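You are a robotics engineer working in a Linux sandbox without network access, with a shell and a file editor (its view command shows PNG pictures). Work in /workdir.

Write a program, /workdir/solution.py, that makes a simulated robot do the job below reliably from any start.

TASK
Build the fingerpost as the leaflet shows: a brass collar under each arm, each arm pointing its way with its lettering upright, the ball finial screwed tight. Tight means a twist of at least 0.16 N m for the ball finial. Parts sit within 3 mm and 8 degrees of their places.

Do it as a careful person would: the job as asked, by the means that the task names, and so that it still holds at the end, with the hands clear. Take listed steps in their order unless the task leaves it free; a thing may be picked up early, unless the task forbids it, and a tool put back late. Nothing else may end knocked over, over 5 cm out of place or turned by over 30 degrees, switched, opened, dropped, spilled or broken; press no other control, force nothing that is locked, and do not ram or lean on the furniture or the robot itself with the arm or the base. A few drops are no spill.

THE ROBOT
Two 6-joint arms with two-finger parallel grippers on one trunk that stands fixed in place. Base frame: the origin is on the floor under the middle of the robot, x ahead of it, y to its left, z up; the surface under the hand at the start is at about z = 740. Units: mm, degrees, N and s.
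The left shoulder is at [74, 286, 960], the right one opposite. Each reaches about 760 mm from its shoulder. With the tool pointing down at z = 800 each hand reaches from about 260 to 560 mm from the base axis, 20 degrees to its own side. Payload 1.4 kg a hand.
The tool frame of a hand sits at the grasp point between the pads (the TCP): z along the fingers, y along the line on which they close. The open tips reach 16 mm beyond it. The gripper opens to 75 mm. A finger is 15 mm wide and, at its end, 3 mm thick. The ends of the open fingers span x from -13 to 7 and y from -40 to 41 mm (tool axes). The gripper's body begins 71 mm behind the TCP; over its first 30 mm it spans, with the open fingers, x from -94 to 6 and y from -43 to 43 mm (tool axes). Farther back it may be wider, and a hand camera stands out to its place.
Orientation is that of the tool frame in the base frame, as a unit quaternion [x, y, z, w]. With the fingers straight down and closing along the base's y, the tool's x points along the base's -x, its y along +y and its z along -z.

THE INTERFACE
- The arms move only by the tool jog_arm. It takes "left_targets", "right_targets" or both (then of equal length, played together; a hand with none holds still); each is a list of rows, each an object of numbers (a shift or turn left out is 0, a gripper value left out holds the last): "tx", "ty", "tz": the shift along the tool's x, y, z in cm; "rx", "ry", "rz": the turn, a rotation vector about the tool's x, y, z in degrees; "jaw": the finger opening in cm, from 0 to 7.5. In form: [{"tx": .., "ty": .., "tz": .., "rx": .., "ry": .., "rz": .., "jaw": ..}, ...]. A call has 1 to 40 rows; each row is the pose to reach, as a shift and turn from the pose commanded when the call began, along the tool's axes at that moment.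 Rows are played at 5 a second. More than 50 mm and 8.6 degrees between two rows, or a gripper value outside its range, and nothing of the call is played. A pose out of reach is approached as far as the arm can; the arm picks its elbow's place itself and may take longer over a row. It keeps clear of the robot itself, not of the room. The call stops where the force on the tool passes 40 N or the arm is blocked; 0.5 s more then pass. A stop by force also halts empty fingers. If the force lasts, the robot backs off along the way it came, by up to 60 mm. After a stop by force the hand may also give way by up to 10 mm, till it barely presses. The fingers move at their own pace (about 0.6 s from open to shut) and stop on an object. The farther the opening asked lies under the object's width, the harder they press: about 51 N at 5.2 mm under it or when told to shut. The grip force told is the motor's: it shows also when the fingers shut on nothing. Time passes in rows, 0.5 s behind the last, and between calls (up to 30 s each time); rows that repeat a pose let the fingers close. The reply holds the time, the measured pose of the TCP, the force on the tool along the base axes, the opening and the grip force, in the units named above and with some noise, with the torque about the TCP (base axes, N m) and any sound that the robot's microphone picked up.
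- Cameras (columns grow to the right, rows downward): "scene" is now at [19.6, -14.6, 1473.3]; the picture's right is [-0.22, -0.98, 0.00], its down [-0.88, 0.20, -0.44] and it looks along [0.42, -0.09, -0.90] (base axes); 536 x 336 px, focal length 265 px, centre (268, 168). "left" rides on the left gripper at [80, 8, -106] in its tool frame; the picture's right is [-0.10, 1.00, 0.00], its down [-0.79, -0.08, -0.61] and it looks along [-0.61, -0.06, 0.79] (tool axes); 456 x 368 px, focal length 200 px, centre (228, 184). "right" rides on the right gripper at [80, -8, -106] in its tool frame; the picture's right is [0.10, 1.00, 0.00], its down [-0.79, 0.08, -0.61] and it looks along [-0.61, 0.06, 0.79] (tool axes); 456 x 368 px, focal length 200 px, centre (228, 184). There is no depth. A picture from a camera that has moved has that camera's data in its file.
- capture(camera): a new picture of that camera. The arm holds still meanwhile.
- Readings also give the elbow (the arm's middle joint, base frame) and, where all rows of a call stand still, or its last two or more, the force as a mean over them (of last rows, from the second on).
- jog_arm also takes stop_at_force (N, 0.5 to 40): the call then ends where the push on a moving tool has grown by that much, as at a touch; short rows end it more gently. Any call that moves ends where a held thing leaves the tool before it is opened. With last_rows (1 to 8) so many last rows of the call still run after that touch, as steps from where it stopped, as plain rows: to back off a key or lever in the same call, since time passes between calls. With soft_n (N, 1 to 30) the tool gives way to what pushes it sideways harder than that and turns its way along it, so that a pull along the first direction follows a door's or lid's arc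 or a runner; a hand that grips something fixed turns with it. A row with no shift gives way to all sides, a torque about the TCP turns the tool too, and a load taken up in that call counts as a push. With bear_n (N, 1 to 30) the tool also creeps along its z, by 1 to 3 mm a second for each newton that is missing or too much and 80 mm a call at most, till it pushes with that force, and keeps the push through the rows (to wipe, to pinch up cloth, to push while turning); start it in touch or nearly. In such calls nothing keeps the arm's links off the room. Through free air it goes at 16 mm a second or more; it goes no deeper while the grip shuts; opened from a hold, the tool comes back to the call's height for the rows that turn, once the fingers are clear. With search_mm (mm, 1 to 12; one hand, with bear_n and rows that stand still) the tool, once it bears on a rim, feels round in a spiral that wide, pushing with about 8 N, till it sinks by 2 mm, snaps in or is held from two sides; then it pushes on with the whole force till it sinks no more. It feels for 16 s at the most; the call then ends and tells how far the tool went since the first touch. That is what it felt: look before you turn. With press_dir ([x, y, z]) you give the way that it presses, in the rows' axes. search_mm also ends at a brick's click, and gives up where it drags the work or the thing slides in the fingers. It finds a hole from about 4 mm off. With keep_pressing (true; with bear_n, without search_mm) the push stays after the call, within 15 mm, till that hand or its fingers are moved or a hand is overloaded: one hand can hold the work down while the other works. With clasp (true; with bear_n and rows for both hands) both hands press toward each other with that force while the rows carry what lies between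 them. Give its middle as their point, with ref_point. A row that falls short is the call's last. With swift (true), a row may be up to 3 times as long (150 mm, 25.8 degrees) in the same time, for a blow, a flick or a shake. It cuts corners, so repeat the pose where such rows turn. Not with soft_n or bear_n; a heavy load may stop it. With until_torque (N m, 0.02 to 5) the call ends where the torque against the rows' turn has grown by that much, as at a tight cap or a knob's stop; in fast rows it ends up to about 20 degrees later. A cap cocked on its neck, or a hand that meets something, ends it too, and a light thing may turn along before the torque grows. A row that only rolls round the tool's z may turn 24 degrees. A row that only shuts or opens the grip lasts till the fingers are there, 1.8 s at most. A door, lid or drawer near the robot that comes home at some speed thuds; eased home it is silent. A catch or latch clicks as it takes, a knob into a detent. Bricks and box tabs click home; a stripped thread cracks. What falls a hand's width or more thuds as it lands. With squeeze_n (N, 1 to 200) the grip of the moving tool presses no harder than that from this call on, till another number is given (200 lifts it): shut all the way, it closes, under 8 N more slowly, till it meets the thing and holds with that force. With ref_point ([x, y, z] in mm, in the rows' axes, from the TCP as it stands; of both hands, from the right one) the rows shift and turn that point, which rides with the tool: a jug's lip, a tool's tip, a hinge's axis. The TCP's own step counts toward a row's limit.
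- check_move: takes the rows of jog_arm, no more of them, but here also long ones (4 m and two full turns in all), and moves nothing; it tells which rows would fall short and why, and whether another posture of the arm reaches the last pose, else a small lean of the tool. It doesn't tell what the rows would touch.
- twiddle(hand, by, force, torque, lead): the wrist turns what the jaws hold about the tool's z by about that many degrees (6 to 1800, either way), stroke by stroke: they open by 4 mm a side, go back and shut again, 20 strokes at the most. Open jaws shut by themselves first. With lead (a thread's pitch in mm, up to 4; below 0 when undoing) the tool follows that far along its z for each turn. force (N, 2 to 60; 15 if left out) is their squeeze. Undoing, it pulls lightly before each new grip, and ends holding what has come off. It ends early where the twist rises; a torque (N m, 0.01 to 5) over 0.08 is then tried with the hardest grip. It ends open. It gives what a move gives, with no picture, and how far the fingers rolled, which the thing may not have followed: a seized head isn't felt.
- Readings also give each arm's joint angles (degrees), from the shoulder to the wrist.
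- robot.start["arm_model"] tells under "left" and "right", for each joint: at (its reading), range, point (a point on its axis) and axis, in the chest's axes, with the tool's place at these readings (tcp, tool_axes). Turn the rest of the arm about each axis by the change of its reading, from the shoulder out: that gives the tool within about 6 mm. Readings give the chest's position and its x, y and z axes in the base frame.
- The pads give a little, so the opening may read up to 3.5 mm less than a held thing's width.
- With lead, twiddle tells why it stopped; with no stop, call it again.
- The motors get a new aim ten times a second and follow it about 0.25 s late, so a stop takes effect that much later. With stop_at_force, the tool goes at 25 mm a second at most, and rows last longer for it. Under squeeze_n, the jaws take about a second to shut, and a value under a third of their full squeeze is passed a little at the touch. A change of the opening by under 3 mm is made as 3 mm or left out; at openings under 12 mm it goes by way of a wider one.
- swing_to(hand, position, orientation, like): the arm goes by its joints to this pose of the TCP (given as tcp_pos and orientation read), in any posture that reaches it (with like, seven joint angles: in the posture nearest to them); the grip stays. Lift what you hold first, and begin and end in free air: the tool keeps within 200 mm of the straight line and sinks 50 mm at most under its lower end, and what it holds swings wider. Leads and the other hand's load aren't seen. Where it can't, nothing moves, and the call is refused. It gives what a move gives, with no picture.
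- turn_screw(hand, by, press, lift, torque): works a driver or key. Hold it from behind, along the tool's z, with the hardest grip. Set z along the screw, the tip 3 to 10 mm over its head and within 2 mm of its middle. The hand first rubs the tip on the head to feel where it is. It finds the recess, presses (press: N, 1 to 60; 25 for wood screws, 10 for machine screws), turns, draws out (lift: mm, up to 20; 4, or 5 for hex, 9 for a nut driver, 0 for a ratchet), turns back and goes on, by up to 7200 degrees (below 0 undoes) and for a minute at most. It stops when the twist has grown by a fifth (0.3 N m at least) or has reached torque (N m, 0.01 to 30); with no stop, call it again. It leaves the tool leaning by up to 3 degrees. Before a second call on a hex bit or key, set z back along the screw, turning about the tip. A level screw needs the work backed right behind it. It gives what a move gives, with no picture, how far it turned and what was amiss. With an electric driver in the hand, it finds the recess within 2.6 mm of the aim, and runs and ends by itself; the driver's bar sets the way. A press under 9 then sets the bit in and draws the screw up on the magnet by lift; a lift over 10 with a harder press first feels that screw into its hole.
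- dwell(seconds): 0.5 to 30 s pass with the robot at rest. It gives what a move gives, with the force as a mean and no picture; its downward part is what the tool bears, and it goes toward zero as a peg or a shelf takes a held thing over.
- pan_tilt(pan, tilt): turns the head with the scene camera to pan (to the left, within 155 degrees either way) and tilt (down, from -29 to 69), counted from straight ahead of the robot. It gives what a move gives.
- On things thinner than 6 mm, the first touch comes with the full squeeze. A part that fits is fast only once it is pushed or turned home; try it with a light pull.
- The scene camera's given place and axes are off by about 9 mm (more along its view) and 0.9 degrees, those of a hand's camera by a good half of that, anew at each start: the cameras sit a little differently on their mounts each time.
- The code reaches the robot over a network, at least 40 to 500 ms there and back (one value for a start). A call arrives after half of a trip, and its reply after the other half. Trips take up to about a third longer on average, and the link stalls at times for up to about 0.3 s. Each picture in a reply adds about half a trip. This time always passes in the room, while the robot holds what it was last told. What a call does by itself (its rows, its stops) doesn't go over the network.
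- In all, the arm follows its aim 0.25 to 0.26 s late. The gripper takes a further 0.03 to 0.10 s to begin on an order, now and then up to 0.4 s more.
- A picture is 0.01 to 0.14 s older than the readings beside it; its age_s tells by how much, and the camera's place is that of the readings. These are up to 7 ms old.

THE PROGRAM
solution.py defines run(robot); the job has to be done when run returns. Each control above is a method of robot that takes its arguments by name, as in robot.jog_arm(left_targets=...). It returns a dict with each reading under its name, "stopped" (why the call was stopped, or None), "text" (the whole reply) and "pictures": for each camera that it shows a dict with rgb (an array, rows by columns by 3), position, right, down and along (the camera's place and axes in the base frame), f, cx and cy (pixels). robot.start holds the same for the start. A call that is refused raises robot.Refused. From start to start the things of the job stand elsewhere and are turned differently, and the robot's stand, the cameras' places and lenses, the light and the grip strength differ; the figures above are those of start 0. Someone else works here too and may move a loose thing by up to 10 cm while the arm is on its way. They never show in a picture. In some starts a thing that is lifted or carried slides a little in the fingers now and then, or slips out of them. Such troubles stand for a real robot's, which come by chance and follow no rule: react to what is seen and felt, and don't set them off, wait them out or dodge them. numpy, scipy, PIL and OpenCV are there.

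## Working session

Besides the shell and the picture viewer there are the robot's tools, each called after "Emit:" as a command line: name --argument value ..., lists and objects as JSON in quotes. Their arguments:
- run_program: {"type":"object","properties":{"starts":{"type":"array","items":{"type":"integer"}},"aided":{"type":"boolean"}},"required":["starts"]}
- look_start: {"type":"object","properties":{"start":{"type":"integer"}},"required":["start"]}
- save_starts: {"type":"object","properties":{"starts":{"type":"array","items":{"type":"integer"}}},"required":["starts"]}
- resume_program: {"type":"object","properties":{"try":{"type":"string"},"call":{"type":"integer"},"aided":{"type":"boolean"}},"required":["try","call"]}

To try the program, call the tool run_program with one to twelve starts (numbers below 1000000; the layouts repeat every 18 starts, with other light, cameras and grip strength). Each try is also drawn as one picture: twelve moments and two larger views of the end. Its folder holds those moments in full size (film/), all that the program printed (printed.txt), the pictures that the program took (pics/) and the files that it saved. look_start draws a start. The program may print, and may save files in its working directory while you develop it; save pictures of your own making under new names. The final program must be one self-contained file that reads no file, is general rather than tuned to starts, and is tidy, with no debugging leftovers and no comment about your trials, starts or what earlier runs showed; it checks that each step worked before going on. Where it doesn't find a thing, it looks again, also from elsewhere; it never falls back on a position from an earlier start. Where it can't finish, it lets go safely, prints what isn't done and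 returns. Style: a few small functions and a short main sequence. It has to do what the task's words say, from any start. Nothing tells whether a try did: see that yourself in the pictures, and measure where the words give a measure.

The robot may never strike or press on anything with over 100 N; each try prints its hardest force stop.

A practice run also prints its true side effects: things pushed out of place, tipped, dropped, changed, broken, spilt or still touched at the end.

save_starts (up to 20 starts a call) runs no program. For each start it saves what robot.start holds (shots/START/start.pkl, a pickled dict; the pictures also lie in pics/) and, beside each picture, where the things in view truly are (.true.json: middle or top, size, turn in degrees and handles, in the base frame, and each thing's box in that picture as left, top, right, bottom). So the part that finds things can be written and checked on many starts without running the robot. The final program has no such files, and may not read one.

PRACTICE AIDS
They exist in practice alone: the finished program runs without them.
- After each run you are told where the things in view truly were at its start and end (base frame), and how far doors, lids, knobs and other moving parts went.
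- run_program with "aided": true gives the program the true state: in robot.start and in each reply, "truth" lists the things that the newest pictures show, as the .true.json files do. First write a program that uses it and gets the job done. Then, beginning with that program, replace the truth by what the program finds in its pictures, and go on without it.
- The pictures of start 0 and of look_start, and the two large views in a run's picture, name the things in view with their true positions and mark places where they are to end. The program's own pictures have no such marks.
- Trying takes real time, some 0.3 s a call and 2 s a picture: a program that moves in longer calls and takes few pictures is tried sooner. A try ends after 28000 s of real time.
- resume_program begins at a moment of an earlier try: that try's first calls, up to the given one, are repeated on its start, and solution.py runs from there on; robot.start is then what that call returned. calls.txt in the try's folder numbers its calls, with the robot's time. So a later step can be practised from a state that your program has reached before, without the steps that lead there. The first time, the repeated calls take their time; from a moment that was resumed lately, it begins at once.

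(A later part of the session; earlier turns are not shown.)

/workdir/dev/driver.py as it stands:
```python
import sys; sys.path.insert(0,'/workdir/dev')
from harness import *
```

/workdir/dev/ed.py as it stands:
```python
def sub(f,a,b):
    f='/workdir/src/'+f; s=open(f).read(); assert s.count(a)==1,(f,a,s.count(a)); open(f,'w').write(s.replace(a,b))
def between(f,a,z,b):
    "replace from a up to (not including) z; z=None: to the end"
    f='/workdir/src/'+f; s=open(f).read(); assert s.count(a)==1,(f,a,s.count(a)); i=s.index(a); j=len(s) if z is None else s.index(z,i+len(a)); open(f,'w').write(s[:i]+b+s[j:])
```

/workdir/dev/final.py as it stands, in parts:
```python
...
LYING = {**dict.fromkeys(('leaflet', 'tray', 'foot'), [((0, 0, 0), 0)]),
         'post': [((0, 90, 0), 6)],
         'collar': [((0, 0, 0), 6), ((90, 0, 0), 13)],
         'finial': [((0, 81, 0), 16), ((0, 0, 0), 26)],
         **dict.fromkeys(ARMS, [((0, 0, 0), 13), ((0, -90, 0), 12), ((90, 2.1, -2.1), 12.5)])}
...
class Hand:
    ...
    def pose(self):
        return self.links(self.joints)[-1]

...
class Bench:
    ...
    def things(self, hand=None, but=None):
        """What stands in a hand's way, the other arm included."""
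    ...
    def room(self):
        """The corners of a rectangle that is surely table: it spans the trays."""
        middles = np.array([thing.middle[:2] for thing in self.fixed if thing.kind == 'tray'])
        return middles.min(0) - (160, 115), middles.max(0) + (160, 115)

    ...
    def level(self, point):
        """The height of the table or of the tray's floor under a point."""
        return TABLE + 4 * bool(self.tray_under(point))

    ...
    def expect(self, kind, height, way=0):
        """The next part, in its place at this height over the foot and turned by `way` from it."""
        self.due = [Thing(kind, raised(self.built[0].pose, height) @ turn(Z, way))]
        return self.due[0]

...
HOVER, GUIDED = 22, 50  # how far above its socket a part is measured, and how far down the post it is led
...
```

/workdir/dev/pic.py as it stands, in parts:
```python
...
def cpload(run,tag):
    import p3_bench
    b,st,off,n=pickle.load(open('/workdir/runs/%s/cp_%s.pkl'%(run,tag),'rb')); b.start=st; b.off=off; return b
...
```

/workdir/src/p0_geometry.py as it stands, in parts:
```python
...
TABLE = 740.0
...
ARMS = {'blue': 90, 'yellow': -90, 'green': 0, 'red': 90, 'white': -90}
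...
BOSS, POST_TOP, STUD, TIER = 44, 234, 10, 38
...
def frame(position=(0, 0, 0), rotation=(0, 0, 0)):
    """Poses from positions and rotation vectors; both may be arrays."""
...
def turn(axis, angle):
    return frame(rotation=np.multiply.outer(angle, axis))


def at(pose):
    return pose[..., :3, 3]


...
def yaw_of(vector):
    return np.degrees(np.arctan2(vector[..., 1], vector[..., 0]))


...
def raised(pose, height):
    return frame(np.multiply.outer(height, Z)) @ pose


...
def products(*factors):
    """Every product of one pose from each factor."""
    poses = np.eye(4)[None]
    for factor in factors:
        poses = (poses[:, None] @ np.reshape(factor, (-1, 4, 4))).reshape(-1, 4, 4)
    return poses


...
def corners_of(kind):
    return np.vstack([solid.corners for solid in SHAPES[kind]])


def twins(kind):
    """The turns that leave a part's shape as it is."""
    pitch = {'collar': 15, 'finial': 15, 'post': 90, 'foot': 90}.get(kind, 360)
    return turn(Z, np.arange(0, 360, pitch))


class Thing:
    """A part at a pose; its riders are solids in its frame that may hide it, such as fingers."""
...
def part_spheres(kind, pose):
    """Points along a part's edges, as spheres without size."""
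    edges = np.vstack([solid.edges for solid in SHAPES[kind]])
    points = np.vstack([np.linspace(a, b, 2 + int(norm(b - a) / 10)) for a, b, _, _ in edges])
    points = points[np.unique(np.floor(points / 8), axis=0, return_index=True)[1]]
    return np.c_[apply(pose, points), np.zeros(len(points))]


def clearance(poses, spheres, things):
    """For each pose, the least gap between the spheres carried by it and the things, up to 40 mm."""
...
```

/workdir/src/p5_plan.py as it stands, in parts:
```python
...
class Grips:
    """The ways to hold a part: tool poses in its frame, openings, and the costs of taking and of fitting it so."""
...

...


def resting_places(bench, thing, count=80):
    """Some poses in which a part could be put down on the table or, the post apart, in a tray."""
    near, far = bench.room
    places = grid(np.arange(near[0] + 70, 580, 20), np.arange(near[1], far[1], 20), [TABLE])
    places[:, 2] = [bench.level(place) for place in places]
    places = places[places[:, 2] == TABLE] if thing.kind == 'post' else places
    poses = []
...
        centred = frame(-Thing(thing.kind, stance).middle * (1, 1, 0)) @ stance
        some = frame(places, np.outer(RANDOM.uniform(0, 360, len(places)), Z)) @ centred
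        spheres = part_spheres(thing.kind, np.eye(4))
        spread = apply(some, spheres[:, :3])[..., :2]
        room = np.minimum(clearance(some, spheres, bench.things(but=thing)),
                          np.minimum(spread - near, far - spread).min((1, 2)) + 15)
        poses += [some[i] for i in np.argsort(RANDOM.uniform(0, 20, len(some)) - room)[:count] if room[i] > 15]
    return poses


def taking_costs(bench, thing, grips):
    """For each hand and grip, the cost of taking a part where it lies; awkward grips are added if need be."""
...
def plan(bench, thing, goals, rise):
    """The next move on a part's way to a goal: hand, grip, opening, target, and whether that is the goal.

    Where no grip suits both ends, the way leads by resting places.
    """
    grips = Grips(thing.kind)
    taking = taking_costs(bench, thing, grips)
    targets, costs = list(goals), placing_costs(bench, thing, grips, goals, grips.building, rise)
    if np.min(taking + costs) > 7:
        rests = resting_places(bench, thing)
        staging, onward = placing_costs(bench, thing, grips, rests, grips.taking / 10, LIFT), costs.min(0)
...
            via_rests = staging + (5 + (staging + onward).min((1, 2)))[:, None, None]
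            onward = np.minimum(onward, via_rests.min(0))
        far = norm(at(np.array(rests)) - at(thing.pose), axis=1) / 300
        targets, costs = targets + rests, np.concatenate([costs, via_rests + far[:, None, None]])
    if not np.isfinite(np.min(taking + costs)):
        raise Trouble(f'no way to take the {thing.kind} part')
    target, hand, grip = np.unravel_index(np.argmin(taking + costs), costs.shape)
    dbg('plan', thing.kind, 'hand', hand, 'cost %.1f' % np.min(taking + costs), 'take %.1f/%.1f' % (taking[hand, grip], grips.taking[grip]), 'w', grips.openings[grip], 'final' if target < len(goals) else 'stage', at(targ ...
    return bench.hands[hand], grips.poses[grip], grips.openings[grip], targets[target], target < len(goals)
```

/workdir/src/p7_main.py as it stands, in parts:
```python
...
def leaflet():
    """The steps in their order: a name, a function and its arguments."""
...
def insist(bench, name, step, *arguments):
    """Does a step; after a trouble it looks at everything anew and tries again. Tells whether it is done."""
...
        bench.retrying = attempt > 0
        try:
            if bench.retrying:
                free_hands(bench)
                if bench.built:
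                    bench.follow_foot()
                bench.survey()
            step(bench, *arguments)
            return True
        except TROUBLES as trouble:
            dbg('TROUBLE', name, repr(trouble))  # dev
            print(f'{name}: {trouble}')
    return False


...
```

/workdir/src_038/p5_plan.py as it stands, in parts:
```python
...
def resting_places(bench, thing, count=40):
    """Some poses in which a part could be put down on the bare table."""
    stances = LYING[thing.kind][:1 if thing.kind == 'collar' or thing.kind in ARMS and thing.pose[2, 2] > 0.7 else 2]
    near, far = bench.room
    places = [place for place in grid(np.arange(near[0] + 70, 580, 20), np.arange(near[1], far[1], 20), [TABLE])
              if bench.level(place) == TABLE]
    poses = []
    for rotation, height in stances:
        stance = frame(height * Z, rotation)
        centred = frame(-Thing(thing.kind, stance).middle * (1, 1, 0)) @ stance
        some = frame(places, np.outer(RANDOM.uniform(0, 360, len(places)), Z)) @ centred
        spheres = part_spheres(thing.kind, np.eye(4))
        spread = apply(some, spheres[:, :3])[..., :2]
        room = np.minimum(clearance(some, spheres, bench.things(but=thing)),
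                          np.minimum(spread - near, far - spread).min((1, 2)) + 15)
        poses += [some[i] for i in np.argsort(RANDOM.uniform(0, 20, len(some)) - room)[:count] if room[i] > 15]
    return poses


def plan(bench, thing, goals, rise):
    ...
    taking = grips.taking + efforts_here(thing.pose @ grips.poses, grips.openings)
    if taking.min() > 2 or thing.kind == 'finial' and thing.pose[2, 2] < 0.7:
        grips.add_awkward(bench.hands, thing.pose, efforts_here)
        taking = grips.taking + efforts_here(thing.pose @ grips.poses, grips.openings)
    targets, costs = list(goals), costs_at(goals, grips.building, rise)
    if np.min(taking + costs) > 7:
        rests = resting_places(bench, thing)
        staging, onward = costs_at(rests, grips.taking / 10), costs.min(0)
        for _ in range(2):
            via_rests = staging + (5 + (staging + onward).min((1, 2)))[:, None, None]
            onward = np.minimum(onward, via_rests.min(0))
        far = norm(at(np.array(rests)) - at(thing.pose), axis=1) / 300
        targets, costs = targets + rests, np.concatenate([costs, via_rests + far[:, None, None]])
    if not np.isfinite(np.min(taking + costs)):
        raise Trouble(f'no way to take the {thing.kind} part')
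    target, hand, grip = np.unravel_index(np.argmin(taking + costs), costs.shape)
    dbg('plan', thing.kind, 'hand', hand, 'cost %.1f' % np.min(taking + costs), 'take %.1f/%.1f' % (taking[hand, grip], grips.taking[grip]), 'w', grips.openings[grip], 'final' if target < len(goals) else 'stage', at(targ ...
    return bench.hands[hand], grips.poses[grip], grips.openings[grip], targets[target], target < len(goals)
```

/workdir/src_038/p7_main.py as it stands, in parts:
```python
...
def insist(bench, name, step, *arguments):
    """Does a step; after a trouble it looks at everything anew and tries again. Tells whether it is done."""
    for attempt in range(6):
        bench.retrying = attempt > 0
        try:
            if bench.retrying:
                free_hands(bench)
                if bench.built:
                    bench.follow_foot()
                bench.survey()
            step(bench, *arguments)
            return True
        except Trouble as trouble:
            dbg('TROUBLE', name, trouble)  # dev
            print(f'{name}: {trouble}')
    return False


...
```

```bash
cd /workdir/dev; export OMP_NUM_THREADS=1; python - <<'E'
from ed import *
between('p5_plan.py','def resting_places(','    near, far = bench.room','''def stances_for(thing):
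    """The ways in which a part may be put down; an arm that is not upright can be turned over on its hub's end."""
    stances = [frame(height * Z, rotation) for rotation, height in LYING[thing.kind]]
    if thing.kind not in ARMS:
        return stances[:1] if thing.kind == 'collar' else stances
    present = max(products(stances, turn(X, (0, 180))), key=lambda stance: stance[2, :3] @ thing.pose[2, :3])
    return stances[:1] if present[2, 2] > 0.7 else stances[:2] if present[2, 0] > 0.7 else stances[:2] + [present]


def resting_places(bench, thing, count=80):
    """Some poses in which a part could be put down on the table or, the post apart, in a tray."""
''')
sub('p5_plan.py','''    for rotation, height in stances:
        stance = frame(height * Z, rotation)
''','''    for stance in stances_for(thing):
''')
sub('p5_plan.py','''        for _ in range(2):
            via_rests''','''        for _ in range(3):
            via_rests''')
sub('p7_main.py','for attempt in range(6):','for attempt in range(10):')
E
cat > t31.py <<'E'
"planner on random drops near the fingerpost"
from pic import *
import builtins,time,sys
LAST=[None]
builtins.dbg=lambda *a,**k: LAST.__setitem__(0,a) if a[0]=='plan' else 0
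from p7_main import *
import p5_plan
rng=np.random.default_rng(int(sys.argv[1])); N=int(sys.argv[2]); kinds=sys.argv[3].split(',')
steps=leaflet()
for it in range(N):
    s=rng.choice([1,3,4,5,6,8,10,12,13,14,16,17]); want=rng.choice(kinds)
    idx=[i for i,st in enumerate(steps) if (len(st)>2 and (st[2]==want or want=='arm' and st[2] in ARMS)) or want=='finial' and st[1] is add_finial]
    i=rng.choice(idx); b=cpload('038_start%d'%s,len(steps)-i)
    b.shunned=[Thing('cloth', frame((*b.room[0] + (320, -170), TABLE)))]
    st=steps[i]; kind='finial' if want=='finial' else st[2]
    t=[x for x in b.loose if x.kind==kind][0]
    if kind=='post':
        foot=[x for x in b.loose if x.kind=='foot'][0]; b.loose.remove(foot); foot.pose=frame((388,0,740)); b.built=[foot]
    part=b.expect('finial',POST_TOP+26.5) if kind=='finial' else b.expect(*st[2:])
    c=at(b.built[0].pose)
    for _ in range(1000):
        rot,h=LYING[kind][rng.choice([0,0,2,2,2]) if kind in ARMS else rng.choice([0,0,0,1]) if kind=='collar' else 0]
        a=rng.uniform(0,360); r=rng.uniform(70,200); p=c+r*np.array([np.cos(np.radians(a)),np.sin(np.radians(a)),0])
        stance=frame(h*Z,rot)@turn(X,rng.choice([0,180]) if kind in ARMS else 0)
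        stance=frame(-Thing(kind,stance).middle*(1,1,0))@stance
        p[2]=b.level(p); t.pose=frame(p,rng.uniform(0,360)*Z)@stance
        if p[0]>b.room[0][0]+10 and clearance(t.pose[None],part_spheres(kind,np.eye(4)),b.things(but=t))[0]>1: break
    index, height = {'post': (0, BOSS), 'finial': (-1, POST_TOP + STUD)}.get(part.kind, (1, POST_TOP))
    socket=c+height*Z; rim = raised(part.pose, socket[2] - corners_of(part.kind)[:, 2].min() - at(part.pose)[2])
    depth = min(at(rim)[2] - at(part.pose)[2], GUIDED); goals=raised(rim, -depth) @ twins(part.kind)
    b.retrying=True; hist=[]; t0=time.time(); start=t.pose
    for k in range(7):
        try:
            hand,grip,op,target,done=plan(b,t,goals,depth+HOVER+8); hist.append(LAST[0][4][5:]+('!' if done else '>%s'%'xyz'[abs(target[2,:3]).argmax()]))
            if done: break
            t.pose=target
        except Trouble as e:
            hist.append('NO' if np.isfinite(taking_costs(b,t,Grips(kind)).min()) else 'NOTAKE')
            if hist[-3:]==[hist[-1]]*3: break
    print('s%d'%s,kind,'foot yaw %d'%round(yaw_of(b.built[0].pose[:3,0])),'rel',(Thing(kind,start).middle-c)[:2].round(),'up',start[2,:3].round(),'yaw %d'%yaw_of(start[:3,2 if kind in('post','finial') else 0]),*hist,'%.0fs'%(time.time()-t0),flush=True)
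E
(timeout 550 python t31.py 1 16 arm > /tmp/a.txt 2>&1 &  timeout 550 python t31.py 2 30 finial,collar,post > /tmp/b.txt 2>&1; wait); cat /tmp/a.txt /tmp/b.txt
```

```text
s8 green foot yaw -89 rel [119. 152.] up [-0. -1.  0.] yaw 112 12.7>x 6.9>z 2.0! 18s
s16 green foot yaw -180 rel [-119.   76.] up [ 0.  0. -1.] yaw 9 18.4>z 15.8>x 6.8>z 1.5! 25s
s16 red foot yaw -180 rel [-83. 151.] up [-0. -1.  0.] yaw 109 16.4>x 7.8>z 2.4! 17s
s3 green foot yaw 89 rel [-25. 131.] up [ 0.  0. -1.] yaw -6 14.8>x 7.4>z 2.0! 19s
s13 white foot yaw 89 rel [ 33. 149.] up [-0.  1. -0.] yaw -70 21.3>y 12.2>x 7.4>z 1.4! 26s
s17 white foot yaw -89 rel [156.  24.] up [-0. -1.  0.] yaw -29 21.3>y 12.1>x 6.6>z 2.1! 35s
s17 white foot yaw -89 rel [120.  94.] up [-0.  1. -0.] yaw 136 13.0>x 7.4>z 1.2! 16s
s1 red foot yaw -91 rel [-77. 118.] up [ 0.  0. -1.] yaw 70 12.1>x 6.8>z 2.1! 21s
s14 white foot yaw 180 rel [74. 61.] up [-0.  1. -0.] yaw 102 13.8>x 8.2>z 1.8! 27s
s4 yellow foot yaw -90 rel [   9. -147.] up [ 0.  0. -1.] yaw -29 13.1>x 7.0>z 1.0! 19s
s17 red foot yaw -89 rel [118.  62.] up [ 0.  0. -1.] yaw 76 12.8>x 7.8>z 1.1! 22s
s5 blue foot yaw -90 rel [116. 157.] up [-0. -1.  0.] yaw 144 15.6>x 7.3>z 1.2! 18s
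s13 yellow foot yaw 89 rel [117. 117.] up [-0. -1.  0.] yaw 67 13.8>x 7.7>z 1.4! 16s
s17 yellow foot yaw -89 rel [  65. -101.] up [-0.  1. -0.] yaw -9 17.5>y 12.2>x 7.7>z 1.0! 26s
s1 red foot yaw -91 rel [-75. -93.] up [-0.  1. -0.] yaw 137 13.6>x 7.3>z 1.2! 22s
s13 green foot yaw 89 rel [ -16. -147.] up [ 0.  0. -1.] yaw 103 17.9>x 7.7>z 1.5! 16s
s16 finial foot yaw -180 rel [-53. 168.] up [-1.  0.  0.] yaw 33 3.0! 11s
s6 collar foot yaw -179 rel [ -49. -110.] up [0. 1. 0.] yaw 67 NO NO NO 17s
s17 finial foot yaw -89 rel [-79. 173.] up [-1.  0.  0.] yaw 169 7.1>x 1.3! 19s
s6 collar foot yaw -179 rel [76. 59.] up [0. 0. 1.] yaw -41 3.1! 1s
s3 collar foot yaw 89 rel [ -40. -107.] up [0. 1. 0.] yaw -171 NO NO NO 17s
s1 finial foot yaw -91 rel [-148.  130.] up [-1.  0.  0.] yaw -146 7.4>x 1.4! 25s
s3 post foot yaw 0 rel [177.  22.] up [-1.  0.  0.] yaw 35 8.8>x 2.3! 1s
s5 collar foot yaw -90 rel [-99. -93.] up [0. 0. 1.] yaw -22 1.2! 1s
s14 post foot yaw 0 rel [ 97. -22.] up [-1.  0.  0.] yaw -111 7.4>x 0.7! 1s
s17 collar foot yaw -89 rel [-54. 183.] up [0. 0. 1.] yaw -77 1.2! 1s
s3 finial foot yaw 89 rel [89.  4.] up [-1.  0.  0.] yaw 75 7.7>z 1.1! 25s
s14 collar foot yaw 180 rel [90. 35.] up [0. 0. 1.] yaw -157 3.0! 8s
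s17 post foot yaw 0 rel [ -92. -164.] up [-1.  0.  0.] yaw -47 0.9! 0s
s14 finial foot yaw 180 rel [186.  64.] up [-1.  0.  0.] yaw -138 6.3>z 0.7! 16s
s14 post foot yaw 0 rel [ -5. 151.] up [-1.  0.  0.] yaw 138 6.6>x 1.1! 1s
s3 collar foot yaw 89 rel [  63. -126.] up [0. 0. 1.] yaw -74 1.7! 1s
s14 collar foot yaw 180 rel [106. -96.] up [0. 1. 0.] yaw -103 NO NO NO 20s
s12 finial foot yaw 0 rel [188.   4.] up [-1.  0.  0.] yaw -118 7.2>z 0.7! 17s
s8 finial foot yaw -89 rel [ -6. 130.] up [-1.  0.  0.] yaw -65 6.5>x 1.1! 24s
s10 finial foot yaw -91 rel [189. -39.] up [-1.  0.  0.] yaw 88 3.9! 6s
s8 collar foot yaw -89 rel [-26. -77.] up [0. 0. 1.] yaw 169 11.0>z 1.5! 18s
s16 collar foot yaw -180 rel [ -65. -174.] up [0. 0. 1.] yaw 86 3.6! 1s
s16 finial foot yaw -180 rel [-111.   91.] up [-1.  0.  0.] yaw -14 7.9>x 1.8! 26s
s16 post foot yaw 0 rel [ -14. -196.] up [-1.  0.  0.] yaw 96 0.4! 0s
s4 finial foot yaw -90 rel [-96.  51.] up [-1.  0.  0.] yaw -125 7.6>x 2.1! 24s
s1 post foot yaw 0 rel [172.  15.] up [-1.  0.  0.] yaw -97 8.5>x 1.4! 1s
s10 post foot yaw 0 rel [ -33. -102.] up [-1.  0.  0.] yaw 175 6.4>x 0.7! 1s
s4 post foot yaw 0 rel [113. -19.] up [-1.  0.  0.] yaw -118 8.1>x 0.9! 1s
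s16 post foot yaw 0 rel [193. -45.] up [-1.  0.  0.] yaw 88 6.9>x 0.6! 1s
s14 collar foot yaw 180 rel [ 9. 78.] up [0. 0. 1.] yaw 60 11.7>z 1.3! 12s
```

```bash
cd /workdir/dev; export OMP_NUM_THREADS=1; python - <<'E'
from ed import *
between('p5_plan.py','def stances_for(','def resting_places(','''def stances_for(thing):
    """The ways in which a part may be put down; an arm that is not upright can be turned over on its hub's end."""
    stances = [frame(height * Z, rotation) for rotation, height in LYING[thing.kind]]
    if thing.kind not in ARMS:
        return stances[:1] if thing.kind == 'collar' and abs(thing.pose[2, 2]) > 0.7 else stances
    present = max(products(stances, turn(X, (0, 180))), key=lambda stance: stance[2, :3] @ thing.pose[2, :3])
    return stances[:1] if present[2, 2] > 0.7 else stances[:2] if present[2, 0] > 0.7 else stances[:2] + [present]


''')
E
sed -i "s/rng.choice(\[0,0,0,1\]) if kind=='collar'/rng.choice([0,1,1,1]) if kind=='collar'/" t31.py
(timeout 300 python t31.py 3 8 collar > /tmp/a.txt 2>&1 &  timeout 300 python t31.py 4 8 collar > /tmp/b.txt 2>&1; wait); cat /tmp/a.txt /tmp/b.txt; cp driver.py ../solution.py
```

```text
s14 collar foot yaw 179 rel [91. 79.] up [0. 1. 0.] yaw -173 2.8! 1s
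s13 collar foot yaw 89 rel [197.   2.] up [0. 1. 0.] yaw 107 13.0>y 4.5! 15s
s3 collar foot yaw 89 rel [159.  31.] up [0. 1. 0.] yaw 134 8.5>y 3.2! 8s
s5 collar foot yaw -90 rel [ 88. -40.] up [0. 1. 0.] yaw -133 9.0>y 3.5! 10s
s12 collar foot yaw 0 rel [  -8. -164.] up [0. 1. 0.] yaw 78 10.0>y 4.0! 9s
s6 collar foot yaw -179 rel [  10. -184.] up [0. 1. 0.] yaw 36 4.4! 1s
s12 collar foot yaw 0 rel [-48. 177.] up [0. 1. 0.] yaw 99 10.4>y 3.7! 10s
s10 collar foot yaw -91 rel [-73. -62.] up [0. 1. 0.] yaw 64 6.1! 10s
s13 collar foot yaw 89 rel [ 80. -12.] up [0. 1. 0.] yaw -141 14.7>y 4.7! 22s
s10 collar foot yaw -91 rel [ 30. -88.] up [0. 1. 0.] yaw -46 8.1>z 1.0! 9s
s4 collar foot yaw -90 rel [117. -12.] up [0. 1. 0.] yaw -11 8.8>z 1.9! 10s
s10 collar foot yaw -91 rel [-44. -75.] up [0. 0. 1.] yaw 179 5.3! 10s
s8 collar foot yaw -89 rel [112. -30.] up [0. 1. 0.] yaw 80 9.1>y 2.7! 20s
s10 collar foot yaw -91 rel [121. -57.] up [0. 0. 1.] yaw -116 0.6! 1s
s5 collar foot yaw -90 rel [ 33. 157.] up [0. 1. 0.] yaw -82 7.2>z 0.8! 9s
s10 collar foot yaw -91 rel [180. -43.] up [0. 1. 0.] yaw 137 7.8>y 3.2! 9s
```

Emit:
run_program --starts '[103,104,106]' --aided true

```text
start 103: the program ran to its end; ended at 2681 s after 1126 calls; force stops 0; side effects: none; picture: runs/040_start103/film.png
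truly, at the start (base frame, mm): iron signpost foot middle [533.0, 152.0, 762.0], turned 133.0 degrees; square post middle [488.0, -190.0, 758.0], turned 90.0 degrees; brass collar middle [560.0, -229.0, 750.0], turned -68.0 degrees; blue sign arm middle [542.0, 387.0, 757.0], turned -86.0 degrees; brass collar middle [398.0, -320.0, 750.0], turned 90.0 degrees; yellow sign arm middle [368.0, 374.0, 757.0], turned -86.0 degrees; brass collar middle [488.0, -260.0, 750.0], turned 90.0 degrees; green sign arm middle [643.0, 510.0, 753.0], turned 136.0 degrees; brass collar middle [488.0, -320.0, 750.0], turned 90.0 degrees; red sign arm middle [426.0, 378.0, 757.0], turned -86.0 degrees; brass collar middle [464.0, -85.0, 746.0], turned 17.0 degrees; white sign arm middle [484.0, 383.0, 757.0], turned -86.0 degrees; ball finial middle [627.0, -343.0, 759.0], turned 177.0 degrees; collar tray middle [488.0, -255.0, 746.0], turned -90.0 degrees; sign arm tray middle [484.0, 382.0, 746.0], turned -86.0 degrees; orange t-shirt middle [647.0, -540.0, 775.0], its own corners (two of the hem, then the upper outer ends) [[566.0, -535.0, 742.0], [642.0, -517.0, 741.0], [663.0, -638.0, 741.0], [586.0, -467.0, 743.0]], the middle of its top edge [739.0, -593.0, 742.0], 17% lying open
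truly, at the end (base frame, mm): iron signpost foot middle [387.0, 19.0, 762.0], turned 179.0 degrees; blue sign arm middle [328.0, 21.0, 809.0], turned 179.0 degrees; green sign arm middle [388.0, 79.0, 885.0], turned 89.0 degrees; brass collar middle [388.0, 20.0, 942.0], turned 134.0 degrees; red sign arm middle [328.0, 19.0, 923.0], turned -180.0 degrees; white sign arm middle [447.0, 20.0, 960.0], turned 0.0 degrees; ball finial middle [387.0, 20.0, 996.0], turned -109.0 degrees; sign arm tray middle [484.0, 382.0, 746.0], turned -86.0 degrees; collar tray middle [488.0, -255.0, 746.0], turned -90.0 degrees; orange t-shirt middle [647.0, -540.0, 775.0], its own corners (two of the hem, then the upper outer ends) [[566.0, -535.0, 742.0], [642.0, -517.0, 741.0], [663.0, -638.0, 741.0], [586.0, -467.0, 743.0]], the middle of its top edge [739.0, -593.0, 742.0], 17% lying open
fit the post: the foot part is not where it was
screw the finial tight: the finial does not get tight
screw the finial tight: the finial does not get tight
The fingerpost is built.

start 104: the program ran to its end; ended at 1834 s after 843 calls; force stops 0; side effects: none; picture: runs/040_start104/film.png
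truly, at the start (base frame, mm): iron signpost foot middle [527.0, 150.0, 762.0], turned -87.0 degrees; square post middle [501.0, -181.0, 758.0], turned 94.0 degrees; brass collar middle [643.0, -163.0, 750.0], turned 171.0 degrees; blue sign arm middle [537.0, 436.0, 757.0], turned -90.0 degrees; brass collar middle [420.0, -317.0, 750.0], turned 94.0 degrees; yellow sign arm middle [363.0, 436.0, 757.0], turned -90.0 degrees; brass collar middle [506.0, -251.0, 750.0], turned 94.0 degrees; green sign arm middle [738.0, 338.0, 753.0], turned -107.0 degrees; brass collar middle [510.0, -311.0, 750.0], turned 94.0 degrees; red sign arm middle [421.0, 436.0, 757.0], turned -90.0 degrees; brass collar middle [513.0, -57.0, 746.0], turned -13.0 degrees; white sign arm middle [479.0, 436.0, 757.0], turned -90.0 degrees; ball finial middle [642.0, -279.0, 759.0], turned -87.0 degrees; sign arm tray middle [479.0, 435.0, 746.0], turned -90.0 degrees; collar tray middle [505.0, -246.0, 746.0], turned -86.0 degrees; orange t-shirt middle [647.0, -540.0, 775.0], its own corners (two of the hem, then the upper outer ends) [[567.0, -535.0, 742.0], [642.0, -517.0, 741.0], [664.0, -638.0, 741.0], [586.0, -467.0, 743.0]], the middle of its top edge [739.0, -592.0, 742.0], 17% lying open
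truly, at the end (base frame, mm): iron signpost foot middle [389.0, -1.0, 762.0], turned -90.0 degrees; square post middle [389.0, -1.0, 869.0], turned -179.0 degrees; brass collar middle [389.0, -1.0, 866.0], turned -158.0 degrees; blue sign arm middle [390.0, -60.0, 809.0], turned -89.0 degrees; brass collar middle [389.0, -1.0, 904.0], turned -178.0 degrees; yellow sign arm middle [389.0, 58.0, 847.0], turned 90.0 degrees; brass collar middle [389.0, -1.0, 828.0], turned 165.0 degrees; green sign arm middle [330.0, -1.0, 885.0], turned -180.0 degrees; brass collar middle [389.0, -1.0, 942.0], turned -137.0 degrees; red sign arm middle [390.0, -60.0, 923.0], turned -89.0 degrees; brass collar middle [389.0, -1.0, 790.0], turned -10.0 degrees; white sign arm middle [388.0, 58.0, 960.0], turned 91.0 degrees; ball finial middle [389.0, 0.0, 996.0], turned -3.0 degrees; sign arm tray middle [479.0, 435.0, 746.0], turned -90.0 degrees; orange t-shirt middle [647.0, -540.0, 775.0], its own corners (two of the hem, then the upper outer ends) [[567.0, -535.0, 742.0], [642.0, -517.0, 741.0], [664.0, -638.0, 741.0], [586.0, -467.0, 743.0]], the middle of its top edge [739.0, -592.0, 742.0], 17% lying open; collar tray middle [507.0, -246.0, 746.0], turned -86.0 degrees
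screw the finial tight: stopped in row 28 (right hand): the held thing left the tool; the commanded pose is now the measured one
screw the finial tight: stopped in row 15 (right hand): the held thing left the tool; the commanded pose is now the measured one
The fingerpost is built.

start 106: the program ran to its end; ended at 1700 s after 829 calls; force stops 0; side effects: none; picture: runs/040_start106/film.png
truly, at the start (base frame, mm): iron signpost foot middle [462.0, -4.0, 762.0], turned -12.0 degrees; square post middle [452.0, -193.0, 758.0], turned 93.0 degrees; brass collar middle [334.0, -37.0, 746.0], turned 78.0 degrees; blue sign arm middle [490.0, 409.0, 757.0], turned -101.0 degrees; brass collar middle [369.0, -328.0, 750.0], turned 93.0 degrees; yellow sign arm middle [319.0, 443.0, 757.0], turned -101.0 degrees; brass collar middle [456.0, -263.0, 750.0], turned 93.0 degrees; green sign arm middle [562.0, 380.0, 757.0], turned 75.0 degrees; brass collar middle [459.0, -323.0, 750.0], turned 93.0 degrees; red sign arm middle [376.0, 432.0, 757.0], turned -101.0 degrees; brass collar middle [537.0, -105.0, 746.0], turned 95.0 degrees; white sign arm middle [433.0, 420.0, 757.0], turned -101.0 degrees; ball finial middle [594.0, -341.0, 759.0], turned 44.0 degrees; collar tray middle [456.0, -258.0, 746.0], turned -87.0 degrees; sign arm tray middle [433.0, 419.0, 746.0], turned -101.0 degrees
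truly, at the end (base frame, mm): iron signpost foot middle [423.0, 58.0, 762.0], turned 0.0 degrees; square post middle [423.0, 58.0, 869.0], turned -179.0 degrees; brass collar middle [423.0, 58.0, 790.0], turned 134.0 degrees; blue sign arm middle [482.0, 58.0, 809.0], turned 0.0 degrees; brass collar middle [423.0, 58.0, 866.0], turned -148.0 degrees; yellow sign arm middle [364.0, 58.0, 847.0], turned 180.0 degrees; brass collar middle [423.0, 58.0, 942.0], turned 43.0 degrees; green sign arm middle [423.0, -1.0, 885.0], turned -90.0 degrees; brass collar middle [423.0, 58.0, 904.0], turned -171.0 degrees; red sign arm middle [482.0, 58.0, 923.0], turned 0.0 degrees; brass collar middle [423.0, 58.0, 828.0], turned 173.0 degrees; white sign arm middle [364.0, 57.0, 960.0], turned -179.0 degrees; ball finial middle [423.0, 58.0, 996.0], turned 170.0 degrees; sign arm tray middle [434.0, 419.0, 746.0], turned -102.0 degrees; orange t-shirt middle [597.0, -540.0, 775.0], its own corners (two of the hem, then the upper outer ends) [[516.0, -535.0, 742.0], [592.0, -517.0, 741.0], [613.0, -638.0, 741.0], [536.0, -467.0, 743.0]], the middle of its top edge [689.0, -593.0, 742.0], 17% lying open; collar tray middle [456.0, -258.0, 746.0], turned -87.0 degrees
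The fingerpost is built.
```

```bash
cd /workdir; python dev/stats.py 040; for s in 103 106; do echo == $s; grep -n "calibrated\|head error" runs/040_start$s/log.txt | cut -c1-260; awk '/CHECKPOINT 13/{f=1} /CHECKPOINT 12/{f=0} f' runs/040_start$s/log.txt | grep -v "spot\|locate\|beside" | cut -c1-200 | head -90; done
```

```text
040_start103 cal [('1.04', '3.1'), ('1.17', '3.4')] preERR n19 med 2.2 p90 3.4 max 6.0 presses 12 troubles 3 1126 2681s CHECKPOINT 0 cpu 214
040_start104 cal [('0.94', '2.9'), ('0.80', '2.4')] preERR n19 med 2.6 p90 5.1 max 6.9 presses 12 troubles 2 843 1834s CHECKPOINT 0 cpu 196
040_start106 cal [('0.58', '2.9'), ('1.06', '2.8')] preERR n17 med 4.6 p90 7.0 max 7.9 presses 14 troubles 0 829 1700s CHECKPOINT 0 cpu 199
   preERR n55 med 3.0 p90 6.1 max 7.9
   preSTEP n55 med 2.0 p90 3.9 max 6.2
   conf n47 med 1.6 p90 3.3 max 4.9
   REL n45 med 1.1 p90 2.8 max 3.4
   partstep n45 med 3.6 p90 7.7 max 10.4
   seat n42 med 3.1 p90 5.0 max 11.6
== 103
25:  20   38s calibrated right worst 1.04 chi 3.1 [ 0.   1.4 -0.2 -3.2  2.1 -3.1  0.   0.   2.1  0.  -1.2  0.  -1.9 -4.   1.   0.2  0.1  0.1] OFF [ 0.7 -0.7 -0. ] ERR [0. 0. 0.] 1.1
34:  38   68s calibrated left worst 1.17 chi 3.4 [-0.5  1.3  0.2 -1.5 -1.6  3.5 -0.6  0.1  2.5 -0.  -1.3 -0.1  1.9 -1.5  1.8 -0.1  0.   0.3] ERR [ 0.6 -0.4 -0. ] 0.6
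36:  41   76s head error [-1.6 -9.3 -0. ] 
  43   78s CHECKPOINT 13 cpu 30 
  45   94s plan foot hand 1 cost 0.1 take 0.0/0.0 w 60 final [385.9  20.  740. ] q [-15.  54.  58.  52.  12.  26.] [-41.  40.  84.  41. -11. -43.] 
  51  100s pregrasp foot 0.77 like 0.70 [ 0.5  1.4 -0.1  0.   0.1  0.2] ERR [ 0.5  0.5 -0.4] 0.4
  58  108s   grip [ 0.2  0.2  0.8  0.1 -0.1  0.2] [-5.4  1.   1.2] 
  62  113s   lifted 37.8 [ 15.5  -3.5 -15.7] 
  62  113s     route 25 3 2 [17.7 20. ] 
  67  122s   put [ 1.6  0.3 -1.4  0.  -0.1 -0.1] [ -0.1   1.1 -11.3] 
      [71] MOVED iron signpost foot (array([533., 152., 762.]), 133.0, 0) -> (array([383.,  21., 762.]), 179.0, 0)
  71  127s     route 25 15 2 [-19.2  40. ] 
  76  141s   confirm [0.82] [-3.6 -1.9  0.3] ERR [-11.4  -1.3  -0.4] 179.0
  80  152s   stud [0.029999999329447746, 0.1599999964237213] [ 4.9  6.1 -0.8  0.1  0.4  0.4] ERR [-0.5 -2.9 -0.3] 1.0
  80  152s plan post hand 0 cost 2.3 take 1.5/0.0 w 34 final [381.4  21.5 973.6] q [11. 69. 36. 88. -5. 15.] [ 25.  40. 115. -40. -66. -15.] 
  80  152s     route 25 2 2 [40.  27.2] 
  84  157s pregrasp post 0.97 like 0.80 [-2.   0.   0.4  0.1  0.  -0.3] ERR [-2.5 -2.3  0.1] 1.3
  87  161s   grip [ 0.2 -0.2  0.8  0.1 -0.3 -0.2] [-12.4  -2.6   1.3] 
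  90  165s   lifted 11.5 [-12.2  -2.1  -1.3] 
  90  165s     route 25 6 3 [28.7 29.9] 
  96  178s     route 25 15 2 [38.2 23.7] 
      [99] MOVED iron signpost foot (array([383.,  21., 762.]), 179.0, 0) -> (array([439.,  24., 762.]), 178.0, 0)
  99  187s   views (-93, 198, 2.7) (-19, 163, 3.0) own 93.0 
  99  187s   base foot 0.9 [-0.6 -4.6 -0.1 -0.1  0.1 -0.9] 
  99  187s   base foot 0.19 [ 7.5  0.4  1.8 -0.  -0.1 -1.5] 
  99  187s TROUBLE fit the post Trouble('the foot part is not where it was') 
 101  193s     route 25 13 2 [22.2 28.2] 
      [103] MOVED iron signpost foot (array([439.,  24., 762.]), 178.0, 0) -> (array([472.,  28., 762.]), 174.0, 0)
 103  199s   inspect 0.95 [-0.5  1.2  4.5 -0.5  2.5 -0.3] 
 106  204s   put [ 0.8 -0.2 -2.2  0.1  0.1  0.2] [0.6 0.5 2.2] 
 111  212s     route 25 85 2 [40.  28.8] 
 114  220s follow foot [ 4.   0.6 -1.  -0.1 -0.7 -0.6] ERR [ 0.8 -2.1 -1. ] 1.3
 114  220s     route 25 14 2 [33.5 40. ] 
 120  244s   seat post 0.42 0.25 [ 0.5 -9.1  7.2 -0.1  0.   0.4] ERR [-13.5 206.6 118.2] 90.0
 123  255s   seat post 0.4 0.25 [ 6.7 -0.6  4.5 -0.  -0.   0.5] ERR [ -7.2 215.2 115.5] 90.0
 126  266s plan foot hand 1 cost 1.1 take 1.1/1.1 w 60 final [385.9  20.  740. ] q [-33.  53.  61.  50.  -7. -30.] [-41.  40.  84.  41. -11. -43.] 
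 130  270s pregrasp foot 0.72 like 0.77 [ 0.8 -0.4  0.5 -0.1  0.1 -0.2] ERR [-0.4 -1.4 -0.8] 0.1
 133  274s   grip [-0.3  0.   0.8  0.1 -0.   0.2] [-0.1  0.3  2.7] 
 137  280s   lifted 37.8 [ -1.2   0.6 -16.5] 
 137  280s     route 25 4 2 [18.8 20. ] 
 142  286s   put [-2.   2.2 -0.7  0.4  0.5  0.1] [  1.7  -0.5 -11.7] 
      [146] MOVED iron signpost foot (array([472.,  28., 762.]), 174.0, 0) -> (array([388.,  19., 762.]), 179.0, 0)
 151  306s   confirm [0.84] [1.1 0.5 0.1] ERR [-11.7   0.1   1.6] 179.4
 155  316s   stud [0.03999999910593033, 0.5799999833106995] [-1.1  1.6  0.   0.2  0.4  0.2] ERR [-1.2 -2.6  2.1] 1.0
 155  316s plan post hand 0 cost 3.5 take 2.6/1.4 w 34 final [387.3  19.  972.8] q [11. 67. 39. 86. -5. 16.] [ 24.  40. 113. -38. -66. -17.] 
 159  322s pregrasp post 0.98 like 0.82 [-1.2  2.1  0.3  0.1  0.   0.3] ERR [-2.4 -1.1  2.4] 0.7
 163  327s   grip [ 0.1  0.2  1.8  0.1 -0.3 -0. ] [ 2.3  0.4 -0.8] 
 165  330s   lifted 11.5 [-3.2 -0.8 -2.9] 
 165  330s     route 25 18 2 [22.2 29.9] 
 171  344s     route 25 6 2 [39.3 13.9] 
 174  352s   views (-107, 238, 2.8) (-35, 163, 2.8) own 93.0 
 174  352s   base foot 0.83 [-2.3 -2.2  1.2  0.2 -0.1 -0.5] 
 174  352s   base foot 0.72 [-0.6 -3.3  3.4 -0.3  0.   0. ] 
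 174  352s   part post 0.88 [ 1.  -0.7  0.7  0.   0.6 -0.3] REL [ 2.5 -0.7  0.7] true [ -2.   0. 285.] 
 181  359s   at rim [ 0.1 -0.   0.4  0.2 -0.4 -0.1] [-0.1 -1.   2.1] 
 182  362s   pressed [  0.4  -1.2 -12.4   0.2  -0.5  -0.3] [-1.2  0.  -1.3] 
 182  362s     route 25 2 2 [16.9 40. ] 
 184  369s   lowered [ 0.  -1.   4.9  0.3 -0.5 -0.4] [-1.  -1.7  0.9] 
 186  372s     route 25 4 2 [ 3.9 40. ] 
 188  376s   seat post 0.86 0.25 [-0.4  0.3  3.3 -0.  -0.1  0.6] ERR [-2.4  0.1  2.1] 0.3
== 106
25:  20   44s calibrated right worst 0.58 chi 2.9 [ 0.   1.4 -0.2  3.7  1.3 -1.8  0.  -0.   1.9 -0.  -1.1  0.   1.3  0.3 -1.7  0.5  0.2  0.1] OFF [ 3.6  3.7 -0. ] ERR [0. 0. 0.] 1.5
34:  38   72s calibrated left worst 1.06 chi 2.8 [ 0.1  1.5  0.2 -2.8 -1.6  0.2  0.3  0.4  1.9 -0.  -1.2  0.1  3.1  0.3 -1.7 -0.  -0.1 -0.2] ERR [-0.3 -1.4 -0. ] 1.4
36:  41   80s head error [-2.1 -1.3 -0. ] 
  43   81s CHECKPOINT 13 cpu 31 
  46   99s plan foot hand 1 cost 0.1 take 0.0/0.0 w 60 final [425.  60. 740.] q [-36.  55.  57.  51.  -5. -22.] [-34.  42.  81.  42.  -9. -32.] 
  53  114s pregrasp foot 0.8 like 0.80 [ 1.  -2.5 -0.2  0.1  0.3  0. ] ERR [-0.1 -1.8 -0.6] 1.3
  61  122s   grip [ 1.5 -1.2  3.5 -0.2 -0.3  0.1] [-2.7  2.5  0.5] 
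  65  128s   lifted 38.0 [-10.9   7.8 -16.5] 
  65  128s     route 25 3 2 [11.1 20. ] 
  70  135s   put [ 0.7 -0.5  1.5 -0.3 -0.4 -0. ] [ -2.2   2.1 -11.3] 
      [74] MOVED iron signpost foot (array([462.,  -4., 762.]), -12.0, 0) -> (array([423.,  58., 762.]), 0.0, 0)
  74  140s     route 25 9 2 [-22.1  40. ] 
  79  154s   confirm [0.89] [-1.9  0.8  0.2] ERR [-13.5   0.3  -0.3] 179.4
  83  163s   stud [0.03999999910593033, 0.25] [ 0.9  1.9 -0.3  0.3 -0.2  0.4] ERR [-2.8 -1.8 -0.7] 0.6
  83  163s plan post hand 0 cost 0.4 take 0.2/0.0 w 34 final [425.1  61.5 973.8] q [13. 57. 60. 74. -5. 12.] [ 30.  39. 105. -30. -58. -21.] 
  83  163s     route 25 1 2 [40.  26.5] 
  87  171s pregrasp post 0.97 like 0.71 [-1.6 -1.3  0.3 -0.1  0.  -0.3] ERR [-4.4 -2.6 -0.3] 0.9
  90  175s   grip [-0.4 -0.4  0.7 -0.3  0.1  0.2] [0.3 0.3 0.6] 
  93  178s   lifted 11.6 [-1.1  0.  -2.9] 
  93  178s     route 25 9 3 [26.7 29.9] 
  99  192s     route 25 18 2 [40.  23.8] 
 102  200s   views (-93, 198, 2.8) (-3, 163, 3.1) own 93.0 
 102  200s   base foot 0.92 [-0.2 -4.7 -0.6 -0.  -1.1 -0.3] 
 102  200s   base foot 0.77 [-2.3 -3.6  1.6  0.1 -0.5 -0. ] 
 102  200s   part post 0.83 [ 0.5 -3.4 -1.2  0.2 -0.7 -1.4] REL [-1.5 -2.3  1.5] true [ -2.    0.8 283. ] 
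 109  208s   at rim [-0.1  0.7  1.3  0.2 -0.4 -0.4] [ 1.5 -0.1  0.8] 
 110  211s   pressed [ 2.  -4.7 -1.6  1.5 -0.1 -0.6] [-1.3 -2.   3.6] 
 114  215s     route 25 7 2 [24.3 30.7] 
 117  222s     route 25 18 3 [32.7 23.8] 
 120  229s   views (-93, 198, 3.0) (-3, 163, 3.5) own 95.0 
 120  229s   base foot 0.94 [ 1.2 -3.9 -0.1 -0.1 -1.   0.1] 
 120  229s   base foot 0.8 [-2.5 -2.8  0.9  0.3 -0.5  0.1] 
 120  229s   part post 0.89 [-1.4  0.2  0.5  0.   0.2 -1.9] REL [-2.  -2.7  1.6] true [ -0.    5.8 275. ] 
 124  234s   at rim [ 0.7  0.9  2.   0.3 -0.2  0.1] [-2.7 -2.4  2.5] 
 125  237s   pressed [-2.1 -0.2  0.5  1.9 -1.6  1.1] [-1.8 -0.7  1.1] 
 129  241s     route 25 9 2 [24.6 30.8] 
 132  248s     route 25 5 2 [32.2 23.8] 
 135  256s   views (-93, 198, 3.1) (-3, 163, 3.5) own 97.0 
 135  256s   base foot 0.92 [-0.  -4.4 -0.3  0.  -1.  -0.1] 
 135  256s   base foot 0.83 [-2.1 -2.3  0.5  0.4 -0.4  0.2] 
 135  256s   part post 0.91 [-0.6  0.8  0.2 -0.1  0.  -0.1] REL [-1.9 -2.1  2.1] true [  0.9   4.8 272. ] 
 139  261s   at rim [ 0.6 -1.8  0.3  0.4  0.   0.5] [-2.  -1.5  0.6] 
 140  264s   pressed [ -0.   -2.4 -10.9   0.6  -0.1   0.6] [-1.  -0.2 -1.8] 
 142  270s   lowered [-0.2 -2.8 15.1  1.   0.1  0.8] [-4.  -4.5  6.7] 
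 144  272s     route 25 34 2 [19.3 40. ] 
 147  280s   seat post 0.89 0.25 [-0.5  3.9  2.1  0.3  0.   1. ] ERR [-3.1  4.1  1.9] 0.6
```

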